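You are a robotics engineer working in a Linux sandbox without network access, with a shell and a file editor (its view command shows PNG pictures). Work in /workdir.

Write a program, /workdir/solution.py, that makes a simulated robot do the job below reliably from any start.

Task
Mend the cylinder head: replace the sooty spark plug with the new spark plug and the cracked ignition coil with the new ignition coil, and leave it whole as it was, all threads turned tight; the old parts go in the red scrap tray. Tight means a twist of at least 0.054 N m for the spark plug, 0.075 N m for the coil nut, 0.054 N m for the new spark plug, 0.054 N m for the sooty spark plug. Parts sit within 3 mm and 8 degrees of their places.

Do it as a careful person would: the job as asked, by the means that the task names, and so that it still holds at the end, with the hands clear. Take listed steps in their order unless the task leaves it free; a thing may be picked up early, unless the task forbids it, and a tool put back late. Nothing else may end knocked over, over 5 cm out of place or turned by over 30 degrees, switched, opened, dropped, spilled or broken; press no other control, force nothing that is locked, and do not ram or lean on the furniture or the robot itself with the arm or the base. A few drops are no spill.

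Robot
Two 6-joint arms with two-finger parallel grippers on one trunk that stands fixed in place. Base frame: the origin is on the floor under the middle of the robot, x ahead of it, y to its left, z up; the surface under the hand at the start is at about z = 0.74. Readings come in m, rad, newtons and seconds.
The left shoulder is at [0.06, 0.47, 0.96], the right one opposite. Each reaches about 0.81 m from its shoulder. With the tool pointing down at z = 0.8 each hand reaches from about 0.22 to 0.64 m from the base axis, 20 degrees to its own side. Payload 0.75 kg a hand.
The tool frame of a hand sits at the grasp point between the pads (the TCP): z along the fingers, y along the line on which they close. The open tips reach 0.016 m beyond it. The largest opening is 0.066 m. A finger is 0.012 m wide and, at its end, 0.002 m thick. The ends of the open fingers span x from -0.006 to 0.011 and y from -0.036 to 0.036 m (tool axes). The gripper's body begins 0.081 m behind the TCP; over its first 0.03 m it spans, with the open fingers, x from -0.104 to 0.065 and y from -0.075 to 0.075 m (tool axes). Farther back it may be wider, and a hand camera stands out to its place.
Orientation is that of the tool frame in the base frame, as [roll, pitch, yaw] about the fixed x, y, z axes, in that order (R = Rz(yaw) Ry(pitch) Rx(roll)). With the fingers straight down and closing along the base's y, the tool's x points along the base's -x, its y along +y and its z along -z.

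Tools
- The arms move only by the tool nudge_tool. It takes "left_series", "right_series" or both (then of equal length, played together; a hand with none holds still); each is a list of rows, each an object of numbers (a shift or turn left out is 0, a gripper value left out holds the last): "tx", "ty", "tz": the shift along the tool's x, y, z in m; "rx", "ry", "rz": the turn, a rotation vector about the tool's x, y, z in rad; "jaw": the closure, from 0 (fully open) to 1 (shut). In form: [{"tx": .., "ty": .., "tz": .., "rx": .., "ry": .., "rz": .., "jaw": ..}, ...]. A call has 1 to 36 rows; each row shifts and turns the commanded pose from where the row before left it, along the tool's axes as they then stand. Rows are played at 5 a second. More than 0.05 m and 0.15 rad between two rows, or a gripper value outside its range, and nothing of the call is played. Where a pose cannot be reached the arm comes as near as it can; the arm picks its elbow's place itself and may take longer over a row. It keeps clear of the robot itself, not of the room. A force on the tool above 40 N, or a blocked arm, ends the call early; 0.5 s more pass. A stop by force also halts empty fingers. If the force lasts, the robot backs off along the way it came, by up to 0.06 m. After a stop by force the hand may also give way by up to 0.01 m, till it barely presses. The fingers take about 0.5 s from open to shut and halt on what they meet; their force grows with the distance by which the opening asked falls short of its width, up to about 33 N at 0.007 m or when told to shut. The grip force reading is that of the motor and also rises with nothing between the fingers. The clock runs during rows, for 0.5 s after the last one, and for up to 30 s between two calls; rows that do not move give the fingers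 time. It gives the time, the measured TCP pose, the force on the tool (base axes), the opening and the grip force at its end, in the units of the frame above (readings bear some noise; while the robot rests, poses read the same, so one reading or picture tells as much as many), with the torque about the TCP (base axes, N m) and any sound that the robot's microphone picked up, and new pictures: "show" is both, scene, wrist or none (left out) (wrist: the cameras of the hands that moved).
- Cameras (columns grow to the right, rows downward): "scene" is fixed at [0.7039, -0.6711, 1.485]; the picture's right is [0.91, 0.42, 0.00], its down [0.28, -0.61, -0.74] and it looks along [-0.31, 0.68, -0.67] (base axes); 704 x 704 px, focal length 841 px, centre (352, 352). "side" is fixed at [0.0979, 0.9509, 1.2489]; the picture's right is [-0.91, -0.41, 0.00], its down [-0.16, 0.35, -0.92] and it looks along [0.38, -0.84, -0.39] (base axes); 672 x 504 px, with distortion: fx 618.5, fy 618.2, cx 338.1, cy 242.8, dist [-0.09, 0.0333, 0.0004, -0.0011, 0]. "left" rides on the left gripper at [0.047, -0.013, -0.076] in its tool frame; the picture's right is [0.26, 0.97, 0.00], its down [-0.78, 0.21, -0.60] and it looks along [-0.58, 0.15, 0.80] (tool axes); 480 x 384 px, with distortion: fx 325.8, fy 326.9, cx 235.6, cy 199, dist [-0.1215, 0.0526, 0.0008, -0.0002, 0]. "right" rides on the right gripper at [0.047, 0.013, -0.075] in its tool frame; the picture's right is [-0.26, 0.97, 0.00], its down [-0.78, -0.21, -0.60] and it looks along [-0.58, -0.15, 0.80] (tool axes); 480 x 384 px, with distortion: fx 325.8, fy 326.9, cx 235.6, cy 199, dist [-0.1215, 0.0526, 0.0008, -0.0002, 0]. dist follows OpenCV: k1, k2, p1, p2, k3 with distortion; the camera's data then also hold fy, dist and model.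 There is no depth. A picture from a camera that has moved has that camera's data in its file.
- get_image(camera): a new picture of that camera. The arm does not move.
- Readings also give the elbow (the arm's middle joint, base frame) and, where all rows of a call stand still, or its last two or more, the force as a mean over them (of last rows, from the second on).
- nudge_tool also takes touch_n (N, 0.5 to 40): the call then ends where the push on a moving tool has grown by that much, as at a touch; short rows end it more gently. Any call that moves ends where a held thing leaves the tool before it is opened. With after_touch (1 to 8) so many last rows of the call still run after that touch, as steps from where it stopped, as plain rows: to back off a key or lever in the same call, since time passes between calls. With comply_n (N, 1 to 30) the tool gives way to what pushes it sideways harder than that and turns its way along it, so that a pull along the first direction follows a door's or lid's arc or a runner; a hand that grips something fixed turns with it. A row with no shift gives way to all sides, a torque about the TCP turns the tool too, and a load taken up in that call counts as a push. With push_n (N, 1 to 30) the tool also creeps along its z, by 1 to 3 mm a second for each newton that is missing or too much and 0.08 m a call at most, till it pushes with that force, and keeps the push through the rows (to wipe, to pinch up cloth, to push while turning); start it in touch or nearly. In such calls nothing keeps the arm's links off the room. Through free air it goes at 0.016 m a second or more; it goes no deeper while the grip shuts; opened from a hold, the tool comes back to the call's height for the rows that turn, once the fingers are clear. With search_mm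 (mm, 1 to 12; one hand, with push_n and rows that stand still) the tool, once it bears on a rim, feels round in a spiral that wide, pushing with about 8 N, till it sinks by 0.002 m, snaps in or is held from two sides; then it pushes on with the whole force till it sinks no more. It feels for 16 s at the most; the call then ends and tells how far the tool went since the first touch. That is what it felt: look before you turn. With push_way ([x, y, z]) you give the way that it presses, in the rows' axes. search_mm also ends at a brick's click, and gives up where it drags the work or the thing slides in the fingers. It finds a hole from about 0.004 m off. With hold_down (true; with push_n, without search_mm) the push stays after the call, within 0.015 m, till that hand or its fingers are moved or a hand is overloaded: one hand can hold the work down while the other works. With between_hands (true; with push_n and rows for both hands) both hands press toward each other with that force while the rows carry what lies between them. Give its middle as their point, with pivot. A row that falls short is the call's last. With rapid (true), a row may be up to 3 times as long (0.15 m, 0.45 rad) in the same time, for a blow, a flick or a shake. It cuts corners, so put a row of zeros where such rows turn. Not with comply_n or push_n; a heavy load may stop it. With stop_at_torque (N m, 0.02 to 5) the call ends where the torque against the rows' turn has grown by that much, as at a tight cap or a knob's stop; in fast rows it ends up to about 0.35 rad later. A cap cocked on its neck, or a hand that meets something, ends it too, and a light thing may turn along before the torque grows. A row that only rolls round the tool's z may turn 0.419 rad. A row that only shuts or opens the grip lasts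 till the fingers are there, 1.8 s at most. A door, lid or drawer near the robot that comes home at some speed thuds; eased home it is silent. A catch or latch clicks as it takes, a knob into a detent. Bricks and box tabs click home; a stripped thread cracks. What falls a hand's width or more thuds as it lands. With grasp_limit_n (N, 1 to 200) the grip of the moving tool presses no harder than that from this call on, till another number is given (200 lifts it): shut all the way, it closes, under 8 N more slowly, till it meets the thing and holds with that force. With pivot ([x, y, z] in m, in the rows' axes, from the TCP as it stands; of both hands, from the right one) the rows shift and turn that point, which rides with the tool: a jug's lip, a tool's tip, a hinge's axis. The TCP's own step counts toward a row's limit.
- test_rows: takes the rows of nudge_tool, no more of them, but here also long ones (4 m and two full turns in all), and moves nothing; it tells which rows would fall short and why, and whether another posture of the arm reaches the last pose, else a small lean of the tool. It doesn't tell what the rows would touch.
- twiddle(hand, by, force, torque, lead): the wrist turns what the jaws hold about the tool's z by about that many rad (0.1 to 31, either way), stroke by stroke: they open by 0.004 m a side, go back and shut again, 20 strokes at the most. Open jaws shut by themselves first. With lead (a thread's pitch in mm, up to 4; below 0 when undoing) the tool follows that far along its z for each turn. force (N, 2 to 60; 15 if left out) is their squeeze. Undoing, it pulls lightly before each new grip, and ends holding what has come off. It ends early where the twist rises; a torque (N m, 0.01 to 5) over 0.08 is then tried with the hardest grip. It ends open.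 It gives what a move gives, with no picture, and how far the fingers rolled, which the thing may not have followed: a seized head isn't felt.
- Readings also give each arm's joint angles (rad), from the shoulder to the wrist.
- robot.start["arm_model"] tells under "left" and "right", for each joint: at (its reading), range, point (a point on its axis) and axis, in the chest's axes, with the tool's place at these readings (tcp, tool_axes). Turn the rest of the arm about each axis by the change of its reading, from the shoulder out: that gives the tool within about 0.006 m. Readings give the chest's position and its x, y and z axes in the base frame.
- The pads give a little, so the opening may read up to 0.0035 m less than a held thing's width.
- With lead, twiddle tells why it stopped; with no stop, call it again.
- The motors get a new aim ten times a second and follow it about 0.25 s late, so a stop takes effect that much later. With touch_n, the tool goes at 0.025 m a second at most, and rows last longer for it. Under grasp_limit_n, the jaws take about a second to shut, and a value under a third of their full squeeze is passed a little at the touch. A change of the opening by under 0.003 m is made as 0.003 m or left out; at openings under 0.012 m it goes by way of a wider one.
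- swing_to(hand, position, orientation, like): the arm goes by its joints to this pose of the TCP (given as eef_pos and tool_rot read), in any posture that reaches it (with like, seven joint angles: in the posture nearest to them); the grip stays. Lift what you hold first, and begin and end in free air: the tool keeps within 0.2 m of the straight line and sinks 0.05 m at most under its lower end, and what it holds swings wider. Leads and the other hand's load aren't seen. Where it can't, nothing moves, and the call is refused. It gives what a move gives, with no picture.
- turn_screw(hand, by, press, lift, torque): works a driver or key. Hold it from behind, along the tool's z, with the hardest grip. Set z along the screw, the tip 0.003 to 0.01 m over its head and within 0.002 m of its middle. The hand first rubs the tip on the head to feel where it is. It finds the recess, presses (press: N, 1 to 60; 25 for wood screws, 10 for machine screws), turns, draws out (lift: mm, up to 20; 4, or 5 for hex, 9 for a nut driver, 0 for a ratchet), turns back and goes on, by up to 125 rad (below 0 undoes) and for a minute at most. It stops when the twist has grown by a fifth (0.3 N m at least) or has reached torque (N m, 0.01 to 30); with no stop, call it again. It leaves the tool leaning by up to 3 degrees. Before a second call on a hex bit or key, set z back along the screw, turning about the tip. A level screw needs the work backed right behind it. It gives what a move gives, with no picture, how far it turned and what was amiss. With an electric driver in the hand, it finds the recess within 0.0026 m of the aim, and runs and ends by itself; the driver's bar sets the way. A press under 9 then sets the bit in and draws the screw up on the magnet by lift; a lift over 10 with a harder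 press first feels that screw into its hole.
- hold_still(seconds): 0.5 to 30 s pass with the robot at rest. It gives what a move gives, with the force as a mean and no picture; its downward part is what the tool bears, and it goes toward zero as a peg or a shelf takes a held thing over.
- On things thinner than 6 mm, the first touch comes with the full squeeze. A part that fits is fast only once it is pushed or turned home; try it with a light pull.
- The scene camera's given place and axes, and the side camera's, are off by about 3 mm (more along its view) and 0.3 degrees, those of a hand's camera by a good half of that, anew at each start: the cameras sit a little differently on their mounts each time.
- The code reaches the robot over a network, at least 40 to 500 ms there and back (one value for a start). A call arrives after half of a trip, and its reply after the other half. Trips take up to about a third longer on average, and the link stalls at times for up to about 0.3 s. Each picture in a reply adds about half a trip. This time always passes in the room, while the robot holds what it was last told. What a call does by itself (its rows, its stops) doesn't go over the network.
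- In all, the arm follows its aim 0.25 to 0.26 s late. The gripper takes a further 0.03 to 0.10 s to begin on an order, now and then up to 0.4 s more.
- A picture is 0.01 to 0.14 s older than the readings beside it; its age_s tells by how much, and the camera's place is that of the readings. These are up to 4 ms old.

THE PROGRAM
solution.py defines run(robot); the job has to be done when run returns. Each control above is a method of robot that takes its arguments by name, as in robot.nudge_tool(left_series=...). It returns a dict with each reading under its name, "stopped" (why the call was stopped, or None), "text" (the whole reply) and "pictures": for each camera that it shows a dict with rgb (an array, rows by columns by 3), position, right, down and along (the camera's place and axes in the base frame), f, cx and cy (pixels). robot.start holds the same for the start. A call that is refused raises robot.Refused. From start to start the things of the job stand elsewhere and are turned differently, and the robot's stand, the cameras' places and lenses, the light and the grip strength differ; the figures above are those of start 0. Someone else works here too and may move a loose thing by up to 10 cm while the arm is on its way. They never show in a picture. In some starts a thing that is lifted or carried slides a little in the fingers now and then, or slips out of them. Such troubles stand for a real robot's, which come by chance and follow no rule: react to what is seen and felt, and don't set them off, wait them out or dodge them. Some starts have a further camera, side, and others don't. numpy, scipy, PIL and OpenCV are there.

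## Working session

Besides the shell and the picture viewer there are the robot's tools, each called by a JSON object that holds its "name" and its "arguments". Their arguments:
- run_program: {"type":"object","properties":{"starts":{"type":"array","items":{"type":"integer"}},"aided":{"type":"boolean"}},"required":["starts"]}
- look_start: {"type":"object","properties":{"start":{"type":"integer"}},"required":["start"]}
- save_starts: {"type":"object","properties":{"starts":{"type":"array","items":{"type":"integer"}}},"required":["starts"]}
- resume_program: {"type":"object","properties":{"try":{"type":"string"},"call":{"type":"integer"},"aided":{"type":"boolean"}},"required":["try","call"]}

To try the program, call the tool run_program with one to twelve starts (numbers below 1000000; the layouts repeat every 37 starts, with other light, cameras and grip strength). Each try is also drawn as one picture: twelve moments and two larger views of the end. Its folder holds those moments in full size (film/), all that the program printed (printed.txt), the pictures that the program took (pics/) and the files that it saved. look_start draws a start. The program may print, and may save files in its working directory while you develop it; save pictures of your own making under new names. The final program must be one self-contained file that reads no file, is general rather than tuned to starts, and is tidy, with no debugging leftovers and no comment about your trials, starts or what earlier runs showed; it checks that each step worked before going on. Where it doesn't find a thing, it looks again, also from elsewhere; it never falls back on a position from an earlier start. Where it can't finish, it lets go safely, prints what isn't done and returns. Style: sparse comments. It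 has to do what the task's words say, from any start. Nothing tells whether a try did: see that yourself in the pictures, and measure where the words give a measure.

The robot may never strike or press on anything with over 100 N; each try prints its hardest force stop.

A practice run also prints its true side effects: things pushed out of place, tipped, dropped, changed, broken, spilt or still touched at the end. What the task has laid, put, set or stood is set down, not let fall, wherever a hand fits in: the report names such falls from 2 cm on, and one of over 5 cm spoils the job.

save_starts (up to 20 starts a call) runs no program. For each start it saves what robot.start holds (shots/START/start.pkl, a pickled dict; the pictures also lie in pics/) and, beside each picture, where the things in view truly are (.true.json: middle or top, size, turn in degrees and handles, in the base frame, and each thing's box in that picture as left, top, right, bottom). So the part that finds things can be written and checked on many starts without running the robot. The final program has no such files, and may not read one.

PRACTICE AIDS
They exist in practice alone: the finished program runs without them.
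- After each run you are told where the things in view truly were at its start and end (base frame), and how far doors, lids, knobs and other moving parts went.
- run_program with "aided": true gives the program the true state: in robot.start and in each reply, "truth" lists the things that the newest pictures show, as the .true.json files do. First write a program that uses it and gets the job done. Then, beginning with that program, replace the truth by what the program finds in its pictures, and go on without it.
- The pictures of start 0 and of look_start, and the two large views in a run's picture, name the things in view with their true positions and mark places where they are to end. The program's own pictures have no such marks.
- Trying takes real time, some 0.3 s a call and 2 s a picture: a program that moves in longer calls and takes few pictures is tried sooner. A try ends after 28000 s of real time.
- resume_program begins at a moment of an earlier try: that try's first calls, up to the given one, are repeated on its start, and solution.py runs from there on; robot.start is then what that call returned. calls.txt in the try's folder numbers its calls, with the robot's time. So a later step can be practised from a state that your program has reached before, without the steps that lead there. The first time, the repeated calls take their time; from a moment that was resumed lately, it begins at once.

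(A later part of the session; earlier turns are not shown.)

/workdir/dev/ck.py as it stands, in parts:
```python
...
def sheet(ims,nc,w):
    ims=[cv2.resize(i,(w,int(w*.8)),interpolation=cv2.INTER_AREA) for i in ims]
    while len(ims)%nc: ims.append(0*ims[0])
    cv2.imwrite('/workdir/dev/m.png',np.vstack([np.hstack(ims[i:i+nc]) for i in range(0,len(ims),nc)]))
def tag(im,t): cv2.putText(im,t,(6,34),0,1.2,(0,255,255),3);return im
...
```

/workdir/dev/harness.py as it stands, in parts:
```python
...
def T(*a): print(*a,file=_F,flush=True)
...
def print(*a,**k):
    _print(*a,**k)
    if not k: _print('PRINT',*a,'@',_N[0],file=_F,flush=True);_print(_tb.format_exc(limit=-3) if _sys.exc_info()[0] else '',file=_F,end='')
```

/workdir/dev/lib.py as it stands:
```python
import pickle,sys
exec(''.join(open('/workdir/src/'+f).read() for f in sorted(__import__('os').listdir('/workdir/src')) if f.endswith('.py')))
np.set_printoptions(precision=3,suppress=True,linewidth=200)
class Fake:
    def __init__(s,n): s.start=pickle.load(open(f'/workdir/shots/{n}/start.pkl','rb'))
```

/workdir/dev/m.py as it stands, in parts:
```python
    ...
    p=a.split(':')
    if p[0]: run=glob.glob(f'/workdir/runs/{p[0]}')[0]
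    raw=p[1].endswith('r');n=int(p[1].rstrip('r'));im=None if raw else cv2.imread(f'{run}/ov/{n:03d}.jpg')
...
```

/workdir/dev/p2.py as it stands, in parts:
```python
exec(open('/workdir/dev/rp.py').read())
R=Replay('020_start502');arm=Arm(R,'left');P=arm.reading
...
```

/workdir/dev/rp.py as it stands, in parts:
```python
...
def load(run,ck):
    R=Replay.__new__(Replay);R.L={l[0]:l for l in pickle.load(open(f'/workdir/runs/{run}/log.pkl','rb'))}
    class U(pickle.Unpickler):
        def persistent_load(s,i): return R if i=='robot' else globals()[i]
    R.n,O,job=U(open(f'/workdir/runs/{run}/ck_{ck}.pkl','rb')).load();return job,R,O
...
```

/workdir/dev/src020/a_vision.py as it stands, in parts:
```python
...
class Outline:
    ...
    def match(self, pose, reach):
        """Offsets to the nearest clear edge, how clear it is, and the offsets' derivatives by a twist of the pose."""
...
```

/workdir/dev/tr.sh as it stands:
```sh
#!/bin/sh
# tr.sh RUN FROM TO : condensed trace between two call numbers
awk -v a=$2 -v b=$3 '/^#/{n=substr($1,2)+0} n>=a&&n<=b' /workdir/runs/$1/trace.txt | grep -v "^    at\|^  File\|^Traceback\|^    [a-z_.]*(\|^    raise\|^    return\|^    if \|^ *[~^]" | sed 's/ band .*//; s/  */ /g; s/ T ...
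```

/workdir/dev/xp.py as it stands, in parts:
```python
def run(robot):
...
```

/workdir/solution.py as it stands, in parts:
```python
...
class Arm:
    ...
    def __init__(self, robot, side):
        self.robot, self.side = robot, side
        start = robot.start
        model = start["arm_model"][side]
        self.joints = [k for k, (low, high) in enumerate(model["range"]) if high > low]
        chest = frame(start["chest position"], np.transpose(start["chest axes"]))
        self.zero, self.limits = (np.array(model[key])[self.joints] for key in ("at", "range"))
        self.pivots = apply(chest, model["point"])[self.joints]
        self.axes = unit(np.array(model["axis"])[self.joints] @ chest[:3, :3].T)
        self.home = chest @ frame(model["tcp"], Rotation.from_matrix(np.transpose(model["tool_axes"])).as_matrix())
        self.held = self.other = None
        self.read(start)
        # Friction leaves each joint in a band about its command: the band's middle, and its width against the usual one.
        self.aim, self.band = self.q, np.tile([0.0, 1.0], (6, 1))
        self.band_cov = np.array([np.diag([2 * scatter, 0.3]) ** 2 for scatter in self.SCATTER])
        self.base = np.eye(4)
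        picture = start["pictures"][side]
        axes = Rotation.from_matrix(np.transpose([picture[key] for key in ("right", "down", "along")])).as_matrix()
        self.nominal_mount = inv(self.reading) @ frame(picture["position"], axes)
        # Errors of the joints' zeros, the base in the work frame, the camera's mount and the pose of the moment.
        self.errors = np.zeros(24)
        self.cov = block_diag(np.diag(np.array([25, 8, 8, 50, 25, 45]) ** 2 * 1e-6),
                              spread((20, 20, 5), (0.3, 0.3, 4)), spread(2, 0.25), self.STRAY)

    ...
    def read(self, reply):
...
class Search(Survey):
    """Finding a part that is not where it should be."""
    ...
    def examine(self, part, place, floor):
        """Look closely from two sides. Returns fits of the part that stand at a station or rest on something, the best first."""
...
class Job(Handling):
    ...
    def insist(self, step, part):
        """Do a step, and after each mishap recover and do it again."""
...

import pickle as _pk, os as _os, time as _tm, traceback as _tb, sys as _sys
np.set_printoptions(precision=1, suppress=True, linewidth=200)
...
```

```bash
cd /workdir; sh dev/tr.sh 020_start502 286 345 260 | cut -c1-260 | grep -v "recover\|stand_by"
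```

```text
#286 976s R carry_over g0.0 F[ 1 0 -1] NSP<52,-108,41 y-92 t8> |PRINT Mishap: the new spark plug slipped out of the fingers @ 286 |<run_path>.Trouble: the new spark plug slipped out of the fingers
#292 986s R look_from g66.0 F[-1 -2 -1] | fit51 n326 q0.67 | fit8 n357 q0.88
#293 993s R look_from g66.0 F[ 0 0 -1] | fit51 n697 q0.64 | fit8 n226 q0.72 | fit_from2 new spark [[ 52.6 -108.6 40.9] t9 q0.65 n110] [[ 52.5 -108.6 41.1] t9 q0.55 n113] | accept new spark plug block [ 52.6 -108.6 40.9] t9 h33
#294 1005s R pick g66.0 F[ 0 0 -1] | fit17 n403 q0.75
#295 1008s R reach_for g34.0 F[-1 0 0] | fit17 n426 q0.76 | trim 0 miss [ 0.6 -0.2 1.4] 0.2
#296 1010s R reach_for g34.0 F[2 1 0]
#297 1011s R reach_for g34.0 F[-3 -1 0] | trim 1 miss [ 0.2 -0.3 0.1] 0.2
#298 1012s R pick g9.0 F[0 0 0] NSP<52,-108,41 y-93 t8>
#299 1015s R pick g9.0 F[ 1 0 -1] NSP<58,-106,83 y-93 t8> SB<46,-144,14 y-95 t0>
#300 1020s R carry_over g9.0 F[-1 -1 -1] NSP<0,0,120 y-46 t1> | fit51 n456 q0.74 | fit9 n116 q0.58 | fit9 n119 q0.31 | fit9 n118 q0.59 | fit9 n114 q0.31 | fit9 n114 q0.34 | fit9 n115 q0.31 | fit9 n92 q0.30 | fit9 n119 q0.51 | fit9 n106 q0.56 | fit9 n134 q0.24 
#301 1022s R carry_over g9.0 F[-1 0 -1] NSP<0,0,110 y-46 t1> | fit51 n406 q0.74 | fit9 n115 q0.60 | fit9 n112 q0.71 | fit9 n113 q0.25 | fit9 n112 q0.37 | fit9 n110 q0.34 | fit9 n112 q0.33 | fit9 n98 q0.38 | fit9 n115 q0.61 | fit9 n105 q0.58 | fit9 n126 q0.35 |
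#302 1025s R carry_over g9.0 F[-1 -2 -3]
#303 1026s R carry_over g9.0 F[-2 -2 -1] NSP<-2,-1,110 y-46 t1>
#304 1028s R carry_over g9.0 F[ 0 0 -1] NSP<0,0,110 y-46 t1>
#305 1029s R carry_over g9.0 F[-1 -1 -1] NSP<-1,0,111 y-46 t1> | trim 4 miss [-0.3 -0.2 0.9] 0.2
#306 1031s R start_thread g9.0 F[1 1 7] NSP<0,0,100 y-47 t0>
#307 1032s R start_thread g9.0 F[-1 -2 14] | lowered -1.2
#308 1034s R start_thread g9.0 F[ 1 1 18]
#309 1036s R start_thread g9.0 F[ 2 1 17] z131.4 r2.62 NSP<0,0,100 y163 t0>
#310 1038s R lifts g9.0 F[ 2 3 -18]
#311 1039s R lifts g9.0 F[1 1 0]
#312 1042s R wind_back g15.9 F[0 1 0] z132.0 r-2.61 | fit60 n642 q0.57
#313 1044s R wind_back g15.9 F[-1 -1 -1] | trim 1 miss [-0.7 -0.2 -0.8] 0.3
#314 1048s R strokes g9.0 F[ 0 -1 0] z129.1 r2.60 NSP<0,0,99 y-132 t0>
#315 1051s R wind_back g16.1 F[ 0 -1 -1] z129.8 r-2.61 NSP<0,0,99 y-133 t0> | fit60 n637 q0.55
#316 1053s R wind_back g16.1 F[-1 0 -1] | trim 1 miss [0.2 0.1 0.9] 0.4
#317 1057s R strokes g9.0 F[1 1 0] z129.5 r2.61 NSP<0,0,98 y-74 t0>
#318 1060s R wind_back g16.1 F[ 0 0 -1] z130.2 r-2.60 | fit60 n639 q0.60
#319 1062s R wind_back g16.1 F[0 1 0]
#320 1063s R wind_back g16.1 F[ 1 1 -1] | trim 2 miss [ 0.1 -0.3 1.3] 0.4
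#321 1067s R strokes g9.0 F[1 1 0] z128.7 r2.61 NSP<0,0,97 y-13 t0>
#322 1070s R wind_back g15.9 F[-2 -1 -1] z129.0 r-2.61 | fit60 n634 q0.55
#323 1072s R wind_back g15.9 F[ 0 -1 0]
#324 1074s R wind_back g15.9 F[0 0 0] | trim 2 miss [ 0.4 -0.1 -0.3] 0.7
#325 1077s R strokes g9.0 F[1 1 0] z126.4 r2.60 NSP<0,0,96 y49 t0>
#326 1081s R wind_back g16.1 F[0 0 1] z126.9 r-2.61 | fit60 n635 q0.59 | trim 0 miss [ 0. -0.7 0.5] 0.6
#327 1084s R strokes g8.7 F[2 0 0] z126.1 r2.62 NSP<0,0,95 y107 t0>
#328 1088s R wind_back g15.9 F[ 2 0 -2] z126.3 r-2.61 | fit60 n640 q0.54
#329 1090s R wind_back g15.9 F[ 0 -1 0] | trim 1 miss [ 0.6 -0.1 1.3] 0.8
#330 1092s R feel_seat g9.0 F[2 2 1] z126.3 r-1.77 NSP<0,0,95 y58 t0>
#331 1094s R feel_seat g9.0 F[3 2 1] z126.2 r-0.89 NSP<0,0,94 y7 t0>
#332 1096s R feel_seat g9.0 F[0 0 0] z126.1 r-0.02 NSP<0,0,94 y-35 t0>
#333 1097s R feel_seat g9.0 F[1 0 1] z126.4 r0.84 NSP<0,0,94 y-46 t0>
#334 1099s R feel_seat g8.7 F[ 0 -1 1] z126.4 r1.06
#335 1100s R feel_seat g8.5 F[ 3 5 -3] z126.6 r1.92
#336 1102s R feel_seat g8.0 F[ 6 7 -1] z126.7 r2.14
#337 1103s R feel_seat g7.1 F[ 7 8 -2] z127.4 r2.35
#338 1104s R feel_seat g0.0 F[ 0 -1 -2] z129.7 r2.56 stopped in row 3 (right hand): the held thing left the tool; 
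#339 1105s R feel_seat g0.0 F[ 2 2 -1] z129.8 r2.59
#340 1108s R wind_back g16.1 F[-1 -2 2] z128.8 r0.04 stopped in row 9 (right hand): the force on the tool passed its limit at 52 N (the reading NSP<0,0,94 y-33 t0> | fit60 n829 q0.20
#341 1110s R wind_back g16.1 F[-3 -5 5]
#342 1111s R wind_back g15.9 F[-3 -4 3]
#343 1112s R wind_back g15.6 F[-3 -6 6]
#344 1114s R wind_back g15.4 F[-3 -5 6]
#345 1115s R wind_back g15.9 F[-4 -2 4] NSP<0,0,94 y-33 t1>
```

```bash
cd /workdir; sed -n '/^#329 /,/^#352 /p' runs/020_start502/trace.txt | grep "^#\|trim" | cut -c1-170; cat > dev/tq.py <<'E'
import re,glob,sys
for f in sorted(glob.glob('/workdir/runs/0*/trace.txt')):
    r=f.split('/')[-2]
    if int(r[:3])<int(sys.argv[1]): continue
    seq=[];out=[]
    for l in open(f):
        m=re.match(r'#(\d+) \d+s R (\w+) .*? g([\d.]+) F\[(.*?)\] T(\S+)',l)
        if not m: continue
        if m[2]=='feel_seat': seq.append((float(m[3]),float(m[5])))
        elif m[2]=='wind_back' and seq: seq.append(None)
        elif m[2] not in('wind_back','strokes') and seq:
            g=[s for s in seq if s][0][0]
            if (g<11)==(sys.argv[2]=='p'):
                k=[i for i,s in enumerate(seq) if s and s[1]>.045];k=k[0]-1 if k else 0
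                t=' '.join('|' if s is None else f'{s[1]*100:.0f}'+(f'({s[0]})' if abs(s[0]-g)>.4 else '') for s in seq[max(k,0):][:26]);print(r[:3],r[-3:],g,re.sub(r'(\| )+','| ',t))
            seq=[]
E
python3 dev/tq.py 15 p
```

```text
#329 1090s R wind_back  4r g15.9 F[ 0 -1  0] T-0.04
    trim 1 miss [ 0.6 -0.1  1.3] 0.8 band [  1.  -13.    8.2  -1.4  -3.3  -3.4] [1.2 0.9 1.2 0.8 1.  1.2]
#330 1092s R feel_seat  7r g9.0 F[2 2 1] T0.03 z126.3 r-1.77 NSP<0,0,95 y58 t0>
#331 1094s R feel_seat  6r g9.0 F[3 2 1] T0.03 z126.2 r-0.89 NSP<0,0,94 y7 t0>
#332 1096s R feel_seat  6r g9.0 F[0 0 0] T0.02 z126.1 r-0.02 NSP<0,0,94 y-35 t0>
#333 1097s R feel_seat  6r g9.0 F[1 0 1] T0.13 z126.4 r0.84 NSP<0,0,94 y-46 t0>
#334 1099s R feel_seat  3r g8.7 F[ 0 -1  1] T0.03 z126.4 r1.06
#335 1100s R feel_seat  6r g8.5 F[ 3  5 -3] T0.08 z126.6 r1.92
#336 1102s R feel_seat  3r g8.0 F[ 6  7 -1] T0.1 z126.7 r2.14
#337 1103s R feel_seat  3r g7.1 F[ 7  8 -2] T0.09 z127.4 r2.35
#338 1104s R feel_seat  3r g0.0 F[ 0 -1 -2] T-0.03 z129.7 r2.56 stopped in row 3 (right hand): the held thing left the tool; the commanded pose is now the
#339 1105s R feel_seat  2r g0.0 F[ 2  2 -1] T0.02 z129.8 r2.59
#340 1108s R wind_back  14r g16.1 F[-1 -2  2] T-0.05 z128.8 r0.04 stopped in row 9 (right hand): the force on the tool passed its limit at 52 N (the reading NSP<0,0,94 y-
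#341 1110s R wind_back  4r g16.1 F[-3 -5  5] T-0.13
#342 1111s R wind_back  4r g15.9 F[-3 -4  3] T-0.11
#343 1112s R wind_back  4r g15.6 F[-3 -6  6] T-0.11
#344 1114s R wind_back  4r g15.4 F[-3 -5  6] T-0.12
#345 1115s R wind_back  4r g15.9 F[-4 -2  4] T-0.93 NSP<0,0,94 y-33 t1>
#346 1116s R wind_back  4r g16.1 F[0 1 4] T-1.13
    trim 6 miss [-14.7  -5.5   6.4] 123.4 band [  1.   -8.6   1.7  -2.2  -2.  -20.5] [1.2 0.9 1.2 0.8 1.  1.2]
#347 1118s R feel_seat  7r g0.0 F[-1  0 -1] T0.02 z129.7 r0.30 NSP<0,0,94 y-42 t0>
#348 1120s R feel_seat  6r g0.0 F[ 0  0 -1] T-0.03 z129.9 r1.17
#349 1122s R feel_seat  6r g0.0 F[-2 -1  0] T0.0 z130.1 r2.04
#350 1124s R feel_seat  6r g0.0 F[ 0  1 -1] T0.05 z130.2 r2.92
#351 1127s R wind_back  15r g16.1 F[-5 -2  2] T-0.69 z131.1 r-0.50 stopped in row 13 (right hand): the arm was blocked (hand on something outside); the comma NSP<0,0,94 y
#352 1129s R wind_back  4r g16.6 F[-2  1  0] T-1.57 NSP<0,0,94 y-40 t1>
015 100 8.9 0 14 11 16
015 101 9.0 5 7 0 11 12 5 11 12 9
015 102 9.0 3 13 12 9
015 103 8.8 2 9 8 13
015 104 9.0 2 7 13 8
015 106 9.0 4 14 11 18
015 107 8.9 0 9 9 5 12 10 2(8.2) 12(0.6) | 14 10 12
015 108 8.9 5 1 9 9 11
015 109 9.0 -1 8 -2 16 10 8
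015 110 8.8 1 7 8 10
015 111 9.0 4 8 16 13
019 401 9.0 7 1 7 4 9 19 8 17 10
019 402 9.1 2 8 13 9(8.7) 8 14(8.7)
019 403 9.1 2 8 12 9 13 5
019 405 8.8 4 8 13 9 12 6
019 407 8.9 1 9 14 11 10 6
020 400 8.9 -2 9 12 13 9 10
020 404 9.0 1 10 11 12 13 11
020 406 8.9 2 5 8 12 12 13
020 500 9.0 5 1 7 8 6 15 5
020 501 9.0 4 6 4 11 6 13 9 13
020 502 9.0 2 13 3 8(8.5) 10(8.0) 9(7.1) -3(0.0) 2(0.0) | 2(0.0) -3(0.0) 0(0.0) 5(0.0) | |
```

```bash
cd /workdir; python3 dev/tq.py 15 n; sed -n '/^#380 /,/^#408 /p' runs/020_start502/trace.txt | grep "fit_from\|accept\|plan \|NSP" | cut -c1-150; echo; grep -n "PRINT\|STEP\|DROPP" runs/020_start401/trace.txt | cut -c1-110 | sed -n 7,18p
```

```text
015 100 11.9 4 12 13 14
015 101 12.0 3 14 15 15
015 102 12.2 4 9 9 9 11 14 15
015 103 12.1 4 13 8 10 20
015 104 12.0 2 7 7 13 10 14 14
015 106 12.2 2 7 7 11 11 12 13 11 33
015 107 12.0 -3 5 11 16 13
015 108 12.0 5 5 2 8 15 16
015 109 12.0 2 5 9 4 8 13 9 24
015 111 12.0 4 16 13 15
019 401 12.1 2 14 10 11 23
019 402 12.2 5 1 3 15 16 18
019 403 12.0 0 6 9 10 11 11 12 15
019 405 12.0 -2 6 10 11 10 9 15 17
019 407 11.9 5 6 -1 4 14 14 13
020 400 12.2 0 8 5 10 13 16
020 401 12.1 3 5 7 9 9 13 13 16
020 402 12.2 3 6 -2 8 15 12 17
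020 404 12.0 2 6 11 12 18
020 406 12.1 2 14 16 16
020 500 12.0 0 7 2 6 7 11 12 14 15
020 501 12.2 4 12 12 16
020 502 12.0 1 7 4 13 13 14
    fit_from2 new spark [[-18.8 -10.4  73.4] t88 q0.30 n77] [[ -5.8 -17.7  89.8] t144 q0.26 n95]
    fit_from1 new spark [[ 2.8 37.4 97.1] t139 q0.52 n29]
    fit_from1 new spark [[-65.8  -5.2  86.5] t117 q0.33 n39]
    fit_from1 new spark [[ 30.6  28.6 131.5] t116 q0.12 n52]
    fit_from1 new spark [[-84.4   4.9  28.9] t141 q0.36 n30]
    fit_from1 new spark [[ 59.1 -69.9  35.7] t8 q0.52 n12]
    fit_from1 new spark [[ 72.  132.2 132.3] t66 q0.28 n41]
    fit_from2 new spark [[ -7.1  34.5 114.6] t119 q0.22 n98] [[ -4.2  57.7 102.9] t135 q0.16 n84]
    fit_from2 new spark [[ 74.8 -85.3  24.9] t94 q0.21 n64] [[ 75.8 -82.7  24.2] t122 q0.20 n66]
    fit_from2 new spark [[-95.5  10.7  12.9] t118 q0.51 n117] [[-94.6   9.6   6.7] t100 q0.43 n136]
    fit_from1 new spark [[-36.4  33.7  97.1] t140 q0.36 n26]
    fit_from1 new spark [[-47.5 -63.6  86.5] t117 q0.36 n39]
    fit_from1 new spark [[-16.5  64.3  86.5] t117 q0.43 n23]
    fit_from1 new spark [[ 40.7 -16.2 142.3] t138 q0.08 n39]
    fit_from1 new spark [[-88.3   5.7  28.9] t140 q0.69 n30]
    fit_from1 new spark [[ 24.5 106.7 142.4] t141 q0.06 n16]
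    fit_from2 new spark [[-94.9  10.1   6.2] t95 q0.48 n123] [[-82.8   1.4  57. ] t134 q0.31 n124]
    fit_from2 new spark [[-27.   65.8 117.4] t6 q0.20 n63] [[-12.4  70.1  98.1] t121 q0.19 n38]
    fit_from2 new spark [[-19.8  31.3 118.4] t136 q0.28 n93] [[-31.2  45.1 116.8] t120 q0.25 n76]
    fit_from2 new spark [[ 14.8 -11.6  66.8] t94 q0.26 n90] [[-1.8 -2.8 93.4] t93 q0.22 n111]

356:PRINT Mishap: the sooty spark plug slipped out of the fingers @ 136
499:STEP d 0.09294133888808563
521:DROPPING new spark plug [  69.8 -135.5  140.7]
523:PRINT Mishap: the new spark plug slipped out of the fingers @ 187
1022:PRINT Mishap: the new spark plug was not found @ 287
1379:PRINT Mishap: the new spark plug lies where the hands cannot take it @ 349
1443:PRINT Mishap: the new spark plug lies where the hands cannot take it @ 364
1564:PRINT Mishap: the new spark plug lies where the hands cannot take it @ 394
1693:PRINT Mishap: the new spark plug lies where the hands cannot take it @ 425
1814:PRINT Mishap: the new spark plug lies where the hands cannot take it @ 455
1822:PRINT FAILED d the new spark plug could not be dealt with @ 455
1831:STEP e 0.1929177954276904
```

```bash
cd /workdir; sed -n '523,1022p' runs/020_start401/trace.txt | grep "fit_from2\|accept\|plan \|NSP\|SB<" | sed 's/ [0-9]*r .*T-\?[0-9.]* / /' | cut -c1-130 | head -12; sed -n '1022,1443p' runs/020_start401/trace.txt | grep "accept\|plan " | cut -c1-130; ls runs/020_start401/ov | grep -E "^(19[0-9])" | tr '\n' ' '; ls runs/020_start502/ov | grep -E "^(38[0-9])" | tr '\n' ' '
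```

```text
    fit_from2 new spark [[  78.6 -129.9   48.1] t34 q0.54 n131] [[  82.  -128.1   52.7] t147 q0.38 n144]
    fit_from2 new spark [[  90.8 -122.8   67.2] t140 q0.44 n148] [[  90.8 -122.9   67.6] t142 q0.39 n150]
    fit_from2 new spark [[-33.3 -43.4 104.8] t144 q0.31 n117] [[-25.9 -45.8 109.7] t128 q0.28 n102]
    fit_from2 new spark [[  95.9 -127.    27.2] t65 q0.25 n140] [[  78.  -129.8   48.1] t8 q0.24 n138]
    fit_from2 new spark [[104.6 -15.9  37.3] t62 q0.28 n104] [[104.9 -16.4  33.4] t42 q0.23 n87]
    fit_from2 new spark [[  78.6 -129.8   47.8] t35 q0.50 n164] [[  82.7 -131.    34.5] t5 q0.32 n98]
    fit_from2 new spark [[ -8.3  21.1 109. ] t145 q0.21 n100] [[10.5 22.5 80.1] t109 q0.14 n108]
    fit_from2 new spark [[ 112.1 -118.3   27.1] t76 q0.06 n132] [[ 121.  -124.5   23.6] t94 q0.05 n148]
    fit_from2 new spark [[  90.6 -123.1   68. ] t143 q0.44 n143] [[  77.7 -129.9   51.2] t44 q0.39 n140]
    fit_from2 new spark [[130.9  22.9  21. ] t62 q0.15 n143] [[116.5   4.4  47.4] t122 q0.11 n111]
    fit_from2 new spark [[-18.8  28.3 121.8] t139 q0.26 n104] [[-24.4  36.5  98.9] t143 q0.25 n79]
    fit_from2 new spark [[-22.6 -44.6 104.6] t124 q0.23 n106] [[-27.2 -45.2 113.2] t142 q0.23 n105]
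    accept new spark plug bench [ 70.8 304.6  88.8] t111 h-100
    plan right new spark plug 22.2s None
    accept new spark plug bench [ 71.3 298.4  88.4] t113 h-100
    plan right new spark plug 20.1s None
193.jpg 194.jpg 194a.jpg 194b.jpg 195.jpg 196.jpg 197.jpg 197a.jpg 197b.jpg 198.jpg 199.jpg 199a.jpg 199b.jpg 386.jpg 387.jpg 387a.jpg 387b.jpg 388.jpg 389.jpg 
```

```bash
cd /workdir; grep -n "NSP" runs/020_start401/trace.txt | sed 's/ [0-9]*r .*T-\?[0-9.]* / /' | cut -c1-160 | head; cat > dev/ab.py <<'E'
import cv2,numpy as np,sys,glob
# ab.py ncol width RUN:file[:x0,y0,x1,y1] ...
nc,w=int(sys.argv[1]),int(sys.argv[2]);ims=[]
for a in sys.argv[3:]:
    p=a.split(':')
    if p[0]: run=glob.glob(f'/workdir/runs/{p[0]}')[0]
    im=cv2.imread(f'{run}/ov/{p[1]}.jpg')
    if len(p)>2: x0,y0,x1,y1=[2*int(v) for v in p[2].split(',')];im=im[y0:y1,x0:x1]
    im=cv2.resize(im,(w,int(w*.8)),interpolation=cv2.INTER_AREA);cv2.putText(im,run[-3:]+':'+p[1],(3,14),0,.5,(0,255,255),1);ims.append(im)
while len(ims)%nc: ims.append(0*ims[0])
cv2.imwrite('/workdir/dev/m.png',np.vstack([np.hstack(ims[i:i+nc]) for i in range(0,len(ims),nc)]))
E
python3 dev/ab.py 2 560 020_start401:194a:120,10,370,210 :194b:120,10,370,210 020_start502:387a:120,10,370,210 :387b:120,10,370,210
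```

```text
1:CH<22,82,74 y-90 t0> NSP<66,-136,41 y-103 t0> NIC<46,-200,38 y-103 t0> CN<-31,-22,146 y-90 t0> SSP<0,0,94 y-90 t0> CIC<-5,-3,131 y-90 t0> SB<58,-171,14 y-103 
518:#185 589s R pick  NSP<67,-136,41 y-103 t0> NIC<47,-200,38 y-103 t0>
519:#186 592s R pick  NSP<66,-137,84 y-103 t0> NIC<46,-200,38 y-103 t0>
522:#187 594s R carry_over  NSP<78,-130,48 y-92 t35> SB<58,-172,14 y-103 t0>
1850:#466 3209s R pick  NSP<78,-130,48 y-91 t35> NIC<46,-200,39 y-103 t0>
1851:#467 3212s R pick  NSP<64,-138,41 y-101 t8> NIC<45,-201,81 y-103 t0> SB<57,-172,14 y-103 t0>
1854:#468 3215s R carry_over  heard: thud NSP<64,-138,41 y-98 t8> NIC<-109,-159,16 y-54 t79> CN<-78,-125,5 y73 t0> SB<58,-172,14 y-102 t0>
```

View /workdir/dev/m.png

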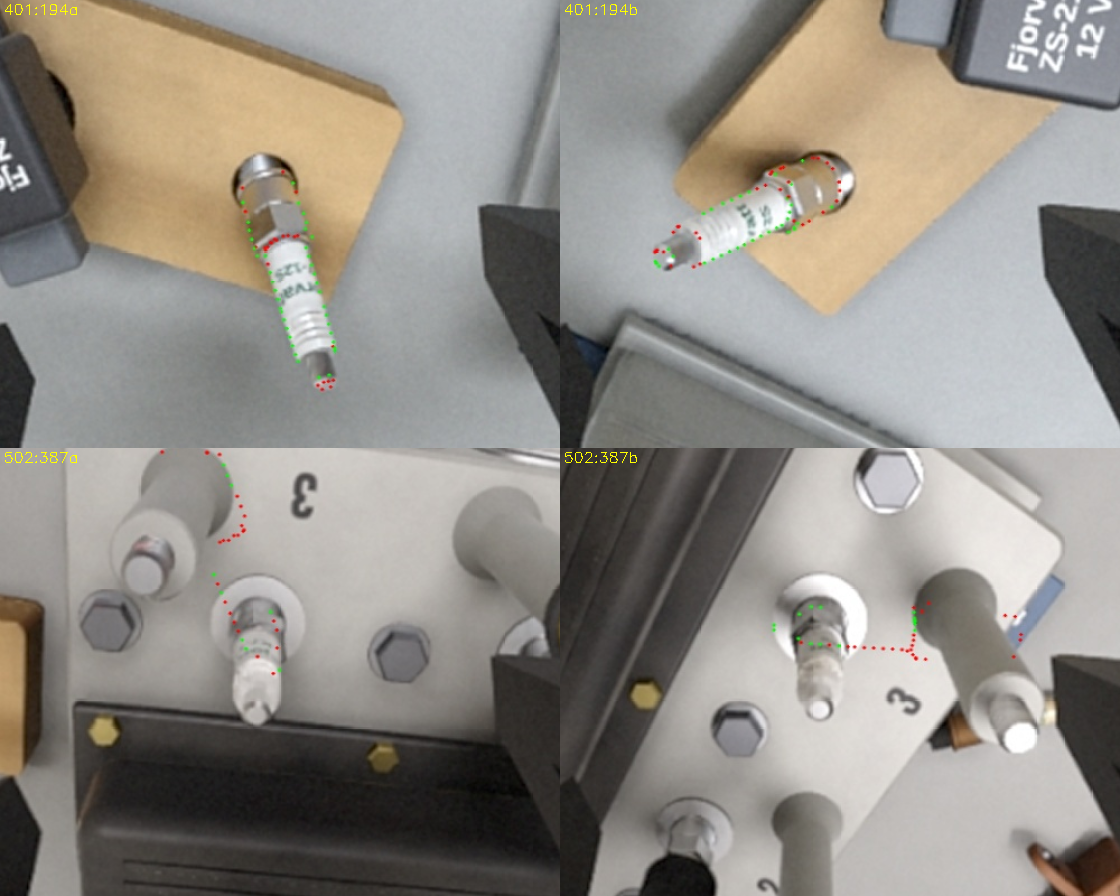

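```bash
cd /workdir; cat > dev/cap.py <<'E'
"""cap.py RUN CK LASTCALL : replay with the run's own code and dump the inputs of each examine()"""
import sys,os,pickle,copy
run,ck,last=sys.argv[1],sys.argv[2],int(sys.argv[3])
src=open(f'/workdir/runs/{run}/solution.py').read().split('import pickle as _pk')[0]
exec(src);exec(open('/workdir/dev/rp.py').read().split('\n',1)[1])
job,R,O=load(run,ck);k='abcdef'.index(ck)
step,part=([(job.remove,p) for p in(job.nut,job.old_coil,job.old_plug)]+[(job.install,p) for p in(job.new_plug,job.new_coil,job.nut)])[k]
tr=Search.trials;OUT=[]
def trials(s,views,part,place,floor):
    if len(views)>1:
        truth=[t for n in range(R.n-3,R.n+1) for t in R.L[n][3].get('truth',[]) if t['name']==part.name]
        OUT.append(dict(n=R.n,name=part.name,place=place,floor=floor,O=O,truth=truth,views=[(dict(rgb=v.rgb,f=F[id(v.rgb)]['f'],fy=F[id(v.rgb)]['fy'],cx=F[id(v.rgb)]['cx'],cy=F[id(v.rgb)]['cy'],dist=F[id(v.rgb)]['dist']),v.pose,v.things[0][1]) for v in views],
          block=s.block,tray=s.tray,base=s.base,parts=[(p.place,p.pose,p.home) for p in s.parts]))
        pickle.dump(OUT,open(f'/workdir/dev/cap_{run[:3]}_{run[-3:]}{ck}.pkl','wb'));print(R.n,place.round(3),flush=True)
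    if R.n>=last: os._exit(0)
    return tr(s,views,part,place,floor)
F={id(p['rgb']):p for l in R.L.values() for p in l[3].get('pictures',{}).values()}
Search.trials=trials
job.insist(step,part)
E
export OMP_NUM_THREADS=1 OPENBLAS_NUM_THREADS=1; (timeout 300 python3 dev/cap.py 020_start502 d 387 2>&1 | tail -3) & timeout 300 python3 dev/cap.py 020_start401 d 194 2>&1 | tail -3; wait; grep -n "PRINT\|STEP\|DROPP" runs/020_start402/trace.txt | cut -c1-110
```

```text
            ~~~~^^^^^^^^
  File "<string>", line 13, in load
FileNotFoundError: [Errno 2] No such file or directory: '/workdir/runs/<function run at 0x7f64af31df80>/log.pkl'
            ~~~~^^^^^^^^
  File "<string>", line 13, in load
FileNotFoundError: [Errno 2] No such file or directory: '/workdir/runs/<function run at 0x7f5b3e9e9f80>/log.pkl'
78:STEP a None
190:STEP b 0.2272899003570015
215:DROPPING cracked ignition coil [-92.9  30.1 245.5]
217:PRINT Mishap: the cracked ignition coil slipped out of the fingers @ 87
286:PRINT Mishap: the arm was stopped on its way: stopped in row 5 (left hand): the arm was blocked; the comma
340:STEP c 0.2022739736532901
401:DROPPING sooty spark plug [-73.6   0.2 184.7]
403:PRINT Mishap: the sooty spark plug slipped out of the fingers @ 157
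550:STEP d 0.14201319302024654
574:DROPPING new spark plug [  91.2 -139.9  165.8]
576:PRINT Mishap: the new spark plug slipped out of the fingers @ 212
685:PRINT Mishap: the new spark plug is not where it was @ 239
820:PRINT Mishap: the new spark plug lies where the hands cannot take it @ 273
945:PRINT Mishap: the new spark plug lies where the hands cannot take it @ 301
1059:PRINT Mishap: the new spark plug lies where the hands cannot take it @ 330
1168:PRINT Mishap: the new spark plug lies where the hands cannot take it @ 358
1286:PRINT Mishap: the new spark plug lies where the hands cannot take it @ 382
1294:PRINT FAILED d the new spark plug could not be dealt with @ 382
1303:STEP e 0.1947302431381372
1320:DROPPING new ignition coil [  58.8 -159.6  239.8]
1322:PRINT Mishap: the new ignition coil slipped out of the fingers @ 391
1417:STEP f 0.1352129377262094
1435:PRINT Mishap: the fingers missed the coil nut @ 436
1487:DROPPING coil nut [  13.3 -250.9  150.3]
1489:PRINT Mishap: the coil nut slipped out of the fingers @ 453
1630:PRINT Done @ 520
```

```bash
cd /workdir; sed -i 's/^run,ck,last=/RUN,ck,last=/; s/{run}\/solution/{RUN}\/solution/; s/load(run,ck)/load(RUN,ck)/; s/{run\[:3\]}_{run\[-3:\]}/{RUN[:3]}_{RUN[-3:]}/' dev/cap.py; export OMP_NUM_THREADS=1 OPENBLAS_NUM_THREADS=1; (timeout 300 python3 dev/cap.py 020_start502 d 387 2>&1 | tail -3) & timeout 300 python3 dev/cap.py 020_start401 d 194 2>&1 | tail -3; wait; sh dev/tr.sh 020_start402 96 104 250 | cut -c1-250;  sed -n '576,820p' runs/020_start402/trace.txt | grep "fit_from2\|accept\|plan \|NSP\|SB<\|PRINT" | sed 's/ [0-9]*r .*T-\?[0-9.]* / /' | cut -c1-130; sh dev/tr.sh 020_start402 432 436 300
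```

```text
Mishap: the new spark plug slipped out of the fingers
194 [ 0.067 -0.137  0.041]
293 [ 0.05  -0.108  0.041]
Mishap: the new spark plug did not come tight
387 [0.    0.    0.094]

#96 264s L look_from g66.1 F[-1 2 0] | fit60 n379 q0.88 | fit_from2 cracked i [[-185.4 112.6 32.7] t179 q0.53 n213] [[-185.8 113.7 31.8] t179 q0.40 n207]
#97 276s L stand_by g66.1 F[0 0 0]
#98 279s R look_from g66.1 F[1 2 1] | fit60 n944 q0.71 | fit17 n143 q0.86 | accept cracked ignition coil bench [-185.4 112.6 33.2] t180 h-143 | plan left cracked ignition coil 1.9s (array([ -4.5, -1.1, -58.9]), array([ -9.1, -3.9, -56.4]), 0.021)
#99 285s R stand_by g66.1 F[0 0 0]
#100 290s L pick 17r rapid=True g66.1 F[-1 5 -1] | fit_from1 cracked i [[-185.1 113. 33.2] t180 q0.69 n72] | fit_from1 cracked i [[-185.1 113. 33.2] t180 q0.69 n72] | accept cracked ignition coil bench [-185.1 113. 33.2] t180 h-143
#101 292s L reach_for g33.1 F[-1 4 0] | fit_from1 cracked i [[-184.7 113.2 33.2] t180 q0.66 n60] | fit_from1 cracked i [[-184.7 113.2 33.2] t180 q0.66 n60] | accept cracked ignition coil bench [-184.7 113.2 33.2] t180 h-144
#102 293s L reach_for g33.1 F[-1 1 0]
#103 295s L reach_for g33.1 F[-2 4 -1] | trim 2 miss [-0.4 -0.1 2. ] 0.8
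#104 297s L reach_for g33.1 F[-1 3 1] | trim 0 miss [ 0.6 0.2 -0.8] 0.4

PRINT Mishap: the new spark plug slipped out of the fingers @ 212
    fit_from2 new spark [[  79.2 -133.6   35. ] t139 q0.04 n90] [[  87.2 -134.7   60.5] t142 q0.04 n129]
    fit_from2 new spark [[ 63.6 -94.6  15.9] t117 q0.54 n113] [[ 66.1 -94.6   9.5] t97 q0.53 n130]
    fit_from2 new spark [[ 97.3 -49.3  51.3] t13 q0.22 n82] [[ 90.2 -57.   19.4] t66 q0.18 n84]
    fit_from2 new spark [[ 65.1 -95.6   7.1] t95 q0.49 n127] [[ 64.6 -94.7  15. ] t115 q0.32 n122]
    fit_from2 new spark [[ 100.6 -205.2    7. ] t92 q0.40 n42] [[ 108.7 -170.4    9.5] t88 q0.33 n40]
    accept new spark plug bench [ 63.6 -94.6  15.9] t117 h38
    plan right new spark plug 3.1s (array([-8.6,  2.3,  2.4]), array([  3.7,  21.5, -53. ]), 0.0112)
PRINT Mishap: the new spark plug is not where it was @ 239
    fit_from2 new spark [[ 65.5 -95.4   7.3] t98 q0.47 n138] [[  66.7 -101.2   27.7] t141 q0.25 n134]
    fit_from2 new spark [[-12.1 -39.   77.3] t87 q0.19 n107] [[  7.  -26.5 109.3] t124 q0.15 n112]
    fit_from2 new spark [[ 92.1 -32.6  39.6] t133 q0.50 n44] [[104.1 -16.7  35.2] t42 q0.26 n89]
    fit_from2 new spark [[ 97.9 -32.9  45.9] t132 q0.41 n72] [[102.  -12.2  27.3] t144 q0.35 n53]
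    fit_from2 new spark [[ 66.2 -96.4   4.1] t94 q0.37 n117] [[ 70.6 -96.8  17.1] t124 q0.28 n125]
    fit_from2 new spark [[ -0.7 -22.1  96.7] t141 q0.29 n90] [[10.5 24.6 77.9] t113 q0.16 n108]
    fit_from2 new spark [[  81.3 -145.5   23. ] t118 q0.05 n83] [[  79.2 -142.4   22.8] t118 q0.05 n83]
    accept new spark plug bench [ 65.5 -95.4   7.3] t93 h33
    plan right new spark plug 4.1s None
PRINT Mishap: the new spark plug lies where the hands cannot take it @ 273

#432 1847s R reach_for g25.1 F[0 0 0]
#433 1848s R reach_for g25.1 F[1 1 0] | trim 2 miss [-0.8 -0.7 1.6] 0.6
#434 1851s R reach_for g25.1 F[-1 0 0]
#435 1852s R reach_for g25.1 F[2 0 0] | trim 1 miss [-0.1 -0.3 0.2] 0.4
#436 1853s R pick g0.0 F[1 0 0] |PRINT Mishap: the fingers missed the coil nut @ 436 |<run_path>.Trouble: the fingers missed the coil nut
```

```bash
cd /workdir; sh dev/tr.sh 020_start402 105 112 250 | cut -c1-250; sed -n '1400,1435p' runs/020_start402/trace.txt | grep "accept\|fit_from\|CN<" | cut -c1-130; grep -n "CN<" runs/020_start402/trace.txt | awk -F: '$1>150 && $1<1500' | sed 's/ [0-9]*r .*T-\?[0-9.]* / /' | cut -c1-150 | tail -8; grep -n "NSP<" runs/020_start402/trace.txt | sed 's/ [0-9]*r .*T-\?[0-9.]* / /' | cut -c1-150 | tail -2; ls runs/020_start402/ov | grep -E "^(22[0-9]|23[0-9]|43[0-5])" | tr '\n' ' '
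```

```text
#105 298s L pick g19.8 F[-2 4 0] CIC<-183,114,34 y162 t180>
#106 300s L pick g19.8 F[ 1 -10 -15] CIC<-185,121,47 y165 t162>
#107 302s L find_tray g19.8 F[-1 1 -1] stopped in row 5 (left hand): the arm was blocked;  measured CIC<-177,166,46 y149 t141> |PRINT Mishap: the arm was stopped on its way: stopped in row 5 (left hand): the arm was blocked;  measured one @ 107 |<run
#108 304s L recover g19.8 F[ 1 -2 -2] CIC<-178,166,82 y149 t141>
#109 305s R recover g66.1 F[0 0 0]
#110 307s R recover g66.1 F[ 0 0 -1]
#111 309s R stand_by g66.1 F[2 0 0]
#112 313s L find_tray g19.8 F[ 2 -2 -2] CIC<-82,407,197 y83 t133> | footprint [-43. 365.7 0. ] 0 0.58

    fit_from1 coil nut [[ -33.9 -180.7    5.3] t0 q0.94 n69]
    fit_from1 coil nut [[ -33.9 -180.7    5.3] t0 q0.94 n69]
    accept coil nut bench [ -33.9 -180.7    5.3] t0 h-158
#431 1845s R reach_for  6r g25.1 F[1 0 0] T-0.02 CN<12,-247,5 y77 t0>
    fit_from1 coil nut [[ -33.9 -180.7    5.3] t0 q0.00 n100]
    fit_from1 coil nut [[ -33.9 -180.7    5.3] t0 q0.00 n100]
174:#69 198s R put_down  CN<-35,-180,9 y83 t1>
176:#70 199s R put_down  CN<-36,-180,7 y82 t1>
178:#71 200s R put_down  CN<-35,-180,5 y82 t1>
182:#73 202s R put_down  CN<-35,-180,5 y82 t0>
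1423:#431 1845s R reach_for  CN<12,-247,5 y77 t0>
1484:#451 1891s R pick  CN<12,-246,5 y77 t0>
1485:#452 1893s R pick  CN<9,-247,47 y77 t0>
1488:#453 1896s R carry_over  heard: thud CN<10,-249,5 y77 t0>
572:#211 563s R pick  NSP<88,-138,84 y-101 t0>
575:#212 565s R carry_over  NSP<66,-94,7 y-52 t93>
220.jpg 221.jpg 222.jpg 222a.jpg 222b.jpg 226.jpg 230.jpg 230a.jpg 230b.jpg 231.jpg 232.jpg 232a.jpg 232b.jpg 233.jpg 234.jpg 238.jpg 238a.jpg 238b.jpg 239.jpg 430.jpg 431.jpg 
```

```bash
cd /workdir; grep -n "PRINT\|STEP\|DROPP" runs/020_start400/trace.txt | cut -c1-110 | tail -13; grep -n "CIC<" runs/020_start400/trace.txt | sed 's/ [0-9]*r .*T-\?[0-9.]* / /' | cut -c1-150 | tail -2;  awk '/DROPPING cracked/{f=1} /not found/{if(f)exit} f' runs/020_start400/trace.txt | grep "fit_from" | awk -F'q' '$2+0>0.3' | cut -c1-130; echo; awk '/DROPPING coil nut/{f=1} /STEP b/{if(f)exit} f' runs/020_start501/trace.txt | grep "fit_from2\|accept\|plan \|CN<\|PRINT" | sed 's/ [0-9]*r .*T-\?[0-9.]* / /' | cut -c1-130 | head -24
```

```text
1027:PRINT Mishap: the sooty spark plug slipped out of the fingers @ 299
1185:STEP d 0.17641058865231435
1205:DROPPING new spark plug [  29.1 -150.7  177. ]
1207:PRINT Mishap: the new spark plug slipped out of the fingers @ 352
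1347:STEP e 0.11243112947148695
1365:DROPPING new ignition coil [   2.9 -224.1  231.2]
1367:PRINT Mishap: the new ignition coil slipped out of the fingers @ 420
1511:PRINT Mishap: the new ignition coil slipped out of the fingers @ 463
1569:PRINT Mishap: the new ignition coil slipped out of the fingers @ 482
1752:STEP f 0.08043029780910504
1773:DROPPING coil nut [-133.6 -149.5  134.8]
1775:PRINT Mishap: the coil nut slipped out of the fingers @ 553
1918:PRINT Done @ 614
1744:#541 2148s R push_coil  NIC<-5,-3,131 y-89 t0> CIC<-231,110,26 y167 t49>
1874:#586 2274s R strokes  z167.2 r0.76 CN<-31,-22,150 y126 t0> CIC<-231,109,26 y167 t49>
    fit_from1 cracked i [[-231.8  105.4   30.9] t70 q0.45 n86]
    fit_from2 cracked i [[-240.6  103.5   28.1] t92 q0.43 n163] [[-240.9  107.8   23.9] t60 q0.35 n132]
    fit_from1 cracked i [[-249.3  104.    19.3] t70 q0.50 n57]
    fit_from1 cracked i [[-267.1  233.4   14.8] t87 q0.36 n31]
    fit_from1 cracked i [[-243.9 -453.8   33.2] t1 q0.73 n16]
    fit_from1 cracked i [[-257.3  142.5   22.2] t78 q0.63 n24]
    fit_from1 cracked i [[-242.2  129.6   33.2] t3 q0.45 n49]
    fit_from1 cracked i [[-264.8  375.8   22.2] t77 q0.41 n21]
    fit_from1 cracked i [[-258.1  162.5   22.2] t76 q0.62 n15]
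    fit_from1 cracked i [[-247.9  105.6   19.3] t67 q0.42 n32]

#62 201s R put_down  heard: thud CN<30,-125,33 y143 t180>
PRINT Mishap: the coil nut slipped out of the fingers @ 62
    fit_from2 coil nut [[  29.6 -125.1   33.9] t173 q0.53 n77] [[  29.7 -125.    33.9] t172 q0.48 n78]
    accept coil nut bench [  29.6 -125.1   32.8] t180 h-132
    plan right coil nut 3.9s None
PRINT Mishap: the coil nut lies where the hands cannot take it @ 71
    fit_from2 coil nut [[  29.3 -125.3   34.3] t177 q0.66 n79] [[  29.4 -125.4   34.2] t179 q0.63 n77]
    accept coil nut bench [  29.3 -125.3   33.6] t180 h-154
    plan right coil nut 4.3s None
PRINT Mishap: the coil nut lies where the hands cannot take it @ 79
    fit_from2 coil nut [[  29.7 -125.5   34. ] t172 q0.49 n77] [[  29.7 -125.5   34.1] t172 q0.47 n77]
    fit_from2 coil nut [[-30.7 -22.5 148.5] t100 q0.11 n93] [[-30.9 -22.7 145.3] t101 q0.11 n82]
    accept coil nut bench [  29.7 -125.5   32.5] t180 h-146
    plan right coil nut 6.0s None
PRINT Mishap: the coil nut lies where the hands cannot take it @ 90
    fit_from2 coil nut [[-26.6 -31.3 172.3] t100 q0.09 n115] [[-30.7 -22.6 144.8] t100 q0.09 n86]
    fit_from2 coil nut [[  31.8 -124.9   29.6] t168 q0.51 n73] [[  31.8 -124.9   29.6] t167 q0.51 n74]
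    accept coil nut bench [  31.8 -124.9   33.2] t180 h-158
    plan right coil nut 4.9s (array([ 0.2, -1. , -7.5]), array([  2.3,  -9.7, -56.4]), 0.015)
    accept coil nut bench [  29.6 -124.9   33.2] t180 h-157
#110 410s R reach_for  CN<30,-125,33 y142 t180>
#113 414s R pick  NIC<14,-166,38 y-79 t0> CN<29,-125,33 y142 t180>
#114 417s R pick  CN<28,-126,74 y142 t180>
#115 422s R put_down  CN<62,-373,97 y135 t130>
```

```bash
cd /workdir; sh dev/tr.sh 020_start400 428 484 210 | grep -v "look_from\|stand_by\| recover" | cut -c1-200; grep -n "accept new ig" runs/020_start400/trace.txt | cut -c1-100
```

```text
#431 1780s R pick g65.7 F[ 1 0 -1] | fit_from1 new ignit [[ 152.8 -196.7 14.8] t87 q0.74 n96] | fit_from1 new ignit [[ 152.8 -196.7 14.8] t87 q0.74 n96] | accept new ignition coil bench [ 152.8 -196.7
#432 1783s R reach_for g60.7 F[-2 0 0] | fit_from1 new ignit [[ 153.2 -196.6 14.8] t87 q0.83 n95] | fit_from1 new ignit [[ 153.2 -196.6 14.8] t87 q0.83 n95] | accept new ignition coil bench [ 153.2 -1
#433 1786s R reach_for g60.7 F[-2 -1 1]
#434 1787s R reach_for g60.7 F[-1 0 0]
#435 1789s R reach_for g60.7 F[0 0 0]
#436 1790s R reach_for g60.7 F[0 0 0] | trim 3 miss [0. 0.4 0.2] 0.4
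#437 1792s R pick g49.2 F[0 0 0] NIC<150,-195,15 y-16 t90>
#438 1794s R pick g49.2 F[ 2 1 -2] NIC<149,-196,54 y-15 t90>
#439 1802s R put_down g49.2 F[ 1 -1 -2] NIC<-33,-331,122 y-87 t3> | fit3 n75 q0.81 | footprint [ 12.5 -186.6 0. ] -25 0.83 | fit3 n71 q0.82 | fit3 n79 q0.75 | fit5 n221 q0.57 | fit5 n226 q0.33 | fit5 
#440 1810s R put_down g49.2 F[ 0 0 -1] NIC<-50,-428,50 y167 t92>
#441 1812s R put_down g49.2 F[-1 0 0] NIC<-53,-430,26 y167 t93>
#442 1814s R put_down g49.2 F[-1 0 0] NIC<-54,-431,24 y166 t93>
#443 1816s R put_down g49.2 F[-2 0 0] NIC<-54,-431,21 y166 t93>
#444 1817s R put_down g49.2 F[-2 -1 0] NIC<-54,-431,18 y166 t93>
#445 1819s R put_down g49.2 F[-4 0 6] NIC<-54,-431,16 y166 t93> | lowered -2.3
#446 1820s R put_down g49.2 F[0 0 3] NIC<-53,-431,16 y166 t93>
#447 1821s R put_down g65.3 F[1 0 1] NIC<-53,-431,14 y171 t90> | accept new ignition coil bench [ -57.2 -432.1 14.8] t87 h171
#448 1823s R put_down g65.3 F[-2 0 -1]
#452 1859s R pick g65.3 F[ 1 1 -1]
#453 1865s R pick g65.3 F[ 1 -1 -1]
#454 1871s R pick g65.3 F[-2 -1 0]
#455 1875s R pick g65.3 F[-1 0 -2]
#456 1877s R pick g65.3 F[ 1 1 -1] | fit_from1 new ignit [[ -55.9 -429.7 14.8] t87 q0.81 n99] | fit_from1 new ignit [[ -55.9 -429.7 14.8] t87 q0.81 n99] | accept new ignition coil bench [ -55.9 -429.7
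#457 1879s R reach_for g61.4 F[1 0 0] | fit_from1 new ignit [[ -56.3 -429.7 14.8] t87 q0.82 n82] | fit_from1 new ignit [[ -56.3 -429.7 14.8] t87 q0.82 n82] | accept new ignition coil bench [ -56.3 -42
#458 1881s R reach_for g61.4 F[ 1 0 -1]
#459 1883s R reach_for g61.4 F[ 0 -1 0] | trim 2 miss [-0.1 0.8 2.3] 0.7
#460 1885s R reach_for g61.4 F[0 0 0]
#461 1887s R reach_for g61.4 F[ 0 0 -1] | trim 1 miss [ 0. -0.1 -0.1] 0.3
#462 1888s R pick g49.2 F[2 1 0]
#463 1890s R pick g0.0 F[ 1 0 -2] stopped in row 5 (right hand): the held thing left the tool;  NIC<-48,-430,14 y168 t90> |PRINT Mishap: the new ignition coil slipped out of the fingers @ 463 |<run_pa
#472 1936s R pick g66.0 F[0 0 0]
#473 1942s R pick g66.0 F[ 0 0 -1]
#474 1948s R pick g66.0 F[-2 0 -1]
#475 1952s R pick g66.0 F[ 0 -2 0]
#476 1954s R pick g66.0 F[-1 -1 1] | fit_from1 new ignit [[ -51.2 -428.3 14.8] t87 q0.80 n96] | fit_from1 new ignit [[ -51.2 -428.3 14.8] t87 q0.80 n96] | accept new ignition coil bench [ -51.2 -428.3
#477 1956s R reach_for g61.1 F[-1 0 -2] | fit_from1 new ignit [[ -51. -427.9 14.8] t87 q0.86 n86] | fit_from1 new ignit [[ -51. -427.9 14.8] t87 q0.86 n86] | accept new ignition coil bench [ -51. -427
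#478 1958s R reach_for g61.1 F[0 0 0] | trim 1 miss [-0.2 -0. 2.1] 0.6
#479 1961s R reach_for g61.1 F[-1 0 1]
#480 1962s R reach_for g61.1 F[0 0 0] | trim 1 miss [-0.1 0.4 0.5] 0.9
#481 1964s R pick g49.2 F[0 1 1]
#482 1966s R pick g0.0 F[ 2 -1 -2] stopped in row 6 (right hand): the held thing left the tool;  NIC<-48,-428,14 y170 t90> |PRINT Mishap: the new ignition coil slipped out of the fingers @ 482 |<run_p

1410:    accept new ignition coil bench [ 153.3 -196.4   14.8] t87 h-15
1416:    accept new ignition coil bench [ 152.8 -196.7   14.8] t87 h-15
1421:    accept new ignition coil bench [ 153.2 -196.6   14.8] t87 h-15
1467:    accept new ignition coil bench [ -57.2 -432.1   14.8] t87 h171
1484:    accept new ignition coil bench [ -56.5 -430.4   14.8] t87 h172
1496:    accept new ignition coil bench [ -55.9 -429.7   14.8] t87 h172
1501:    accept new ignition coil bench [ -56.3 -429.7   14.8] t87 h172
1543:    accept new ignition coil bench [ -51.8 -428.9   14.8] t87 h169
1555:    accept new ignition coil bench [ -51.2 -428.3   14.8] t87 h169
1560:    accept new ignition coil bench [ -51.  -427.9   14.8] t87 h169
1601:    accept new ignition coil bench [ -51.1 -426.7   14.8] t87 h171
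1613:    accept new ignition coil bench [ -50.8 -426.6   14.8] t87 h172
1618:    accept new ignition coil bench [ -50.3 -426.2   14.8] t87 h172
1667:    accept new ignition coil bench [ -36.7 -332.    33.2] t0 h-143
1690:    accept new ignition coil bench [ -36.2 -332.9   33.2] t0 h-142
1695:    accept new ignition coil bench [ -36.3 -332.8   33.1] t0 h-141
1700:    accept new ignition coil bench [ -36.3 -333.    33.1] t0 h-141
```

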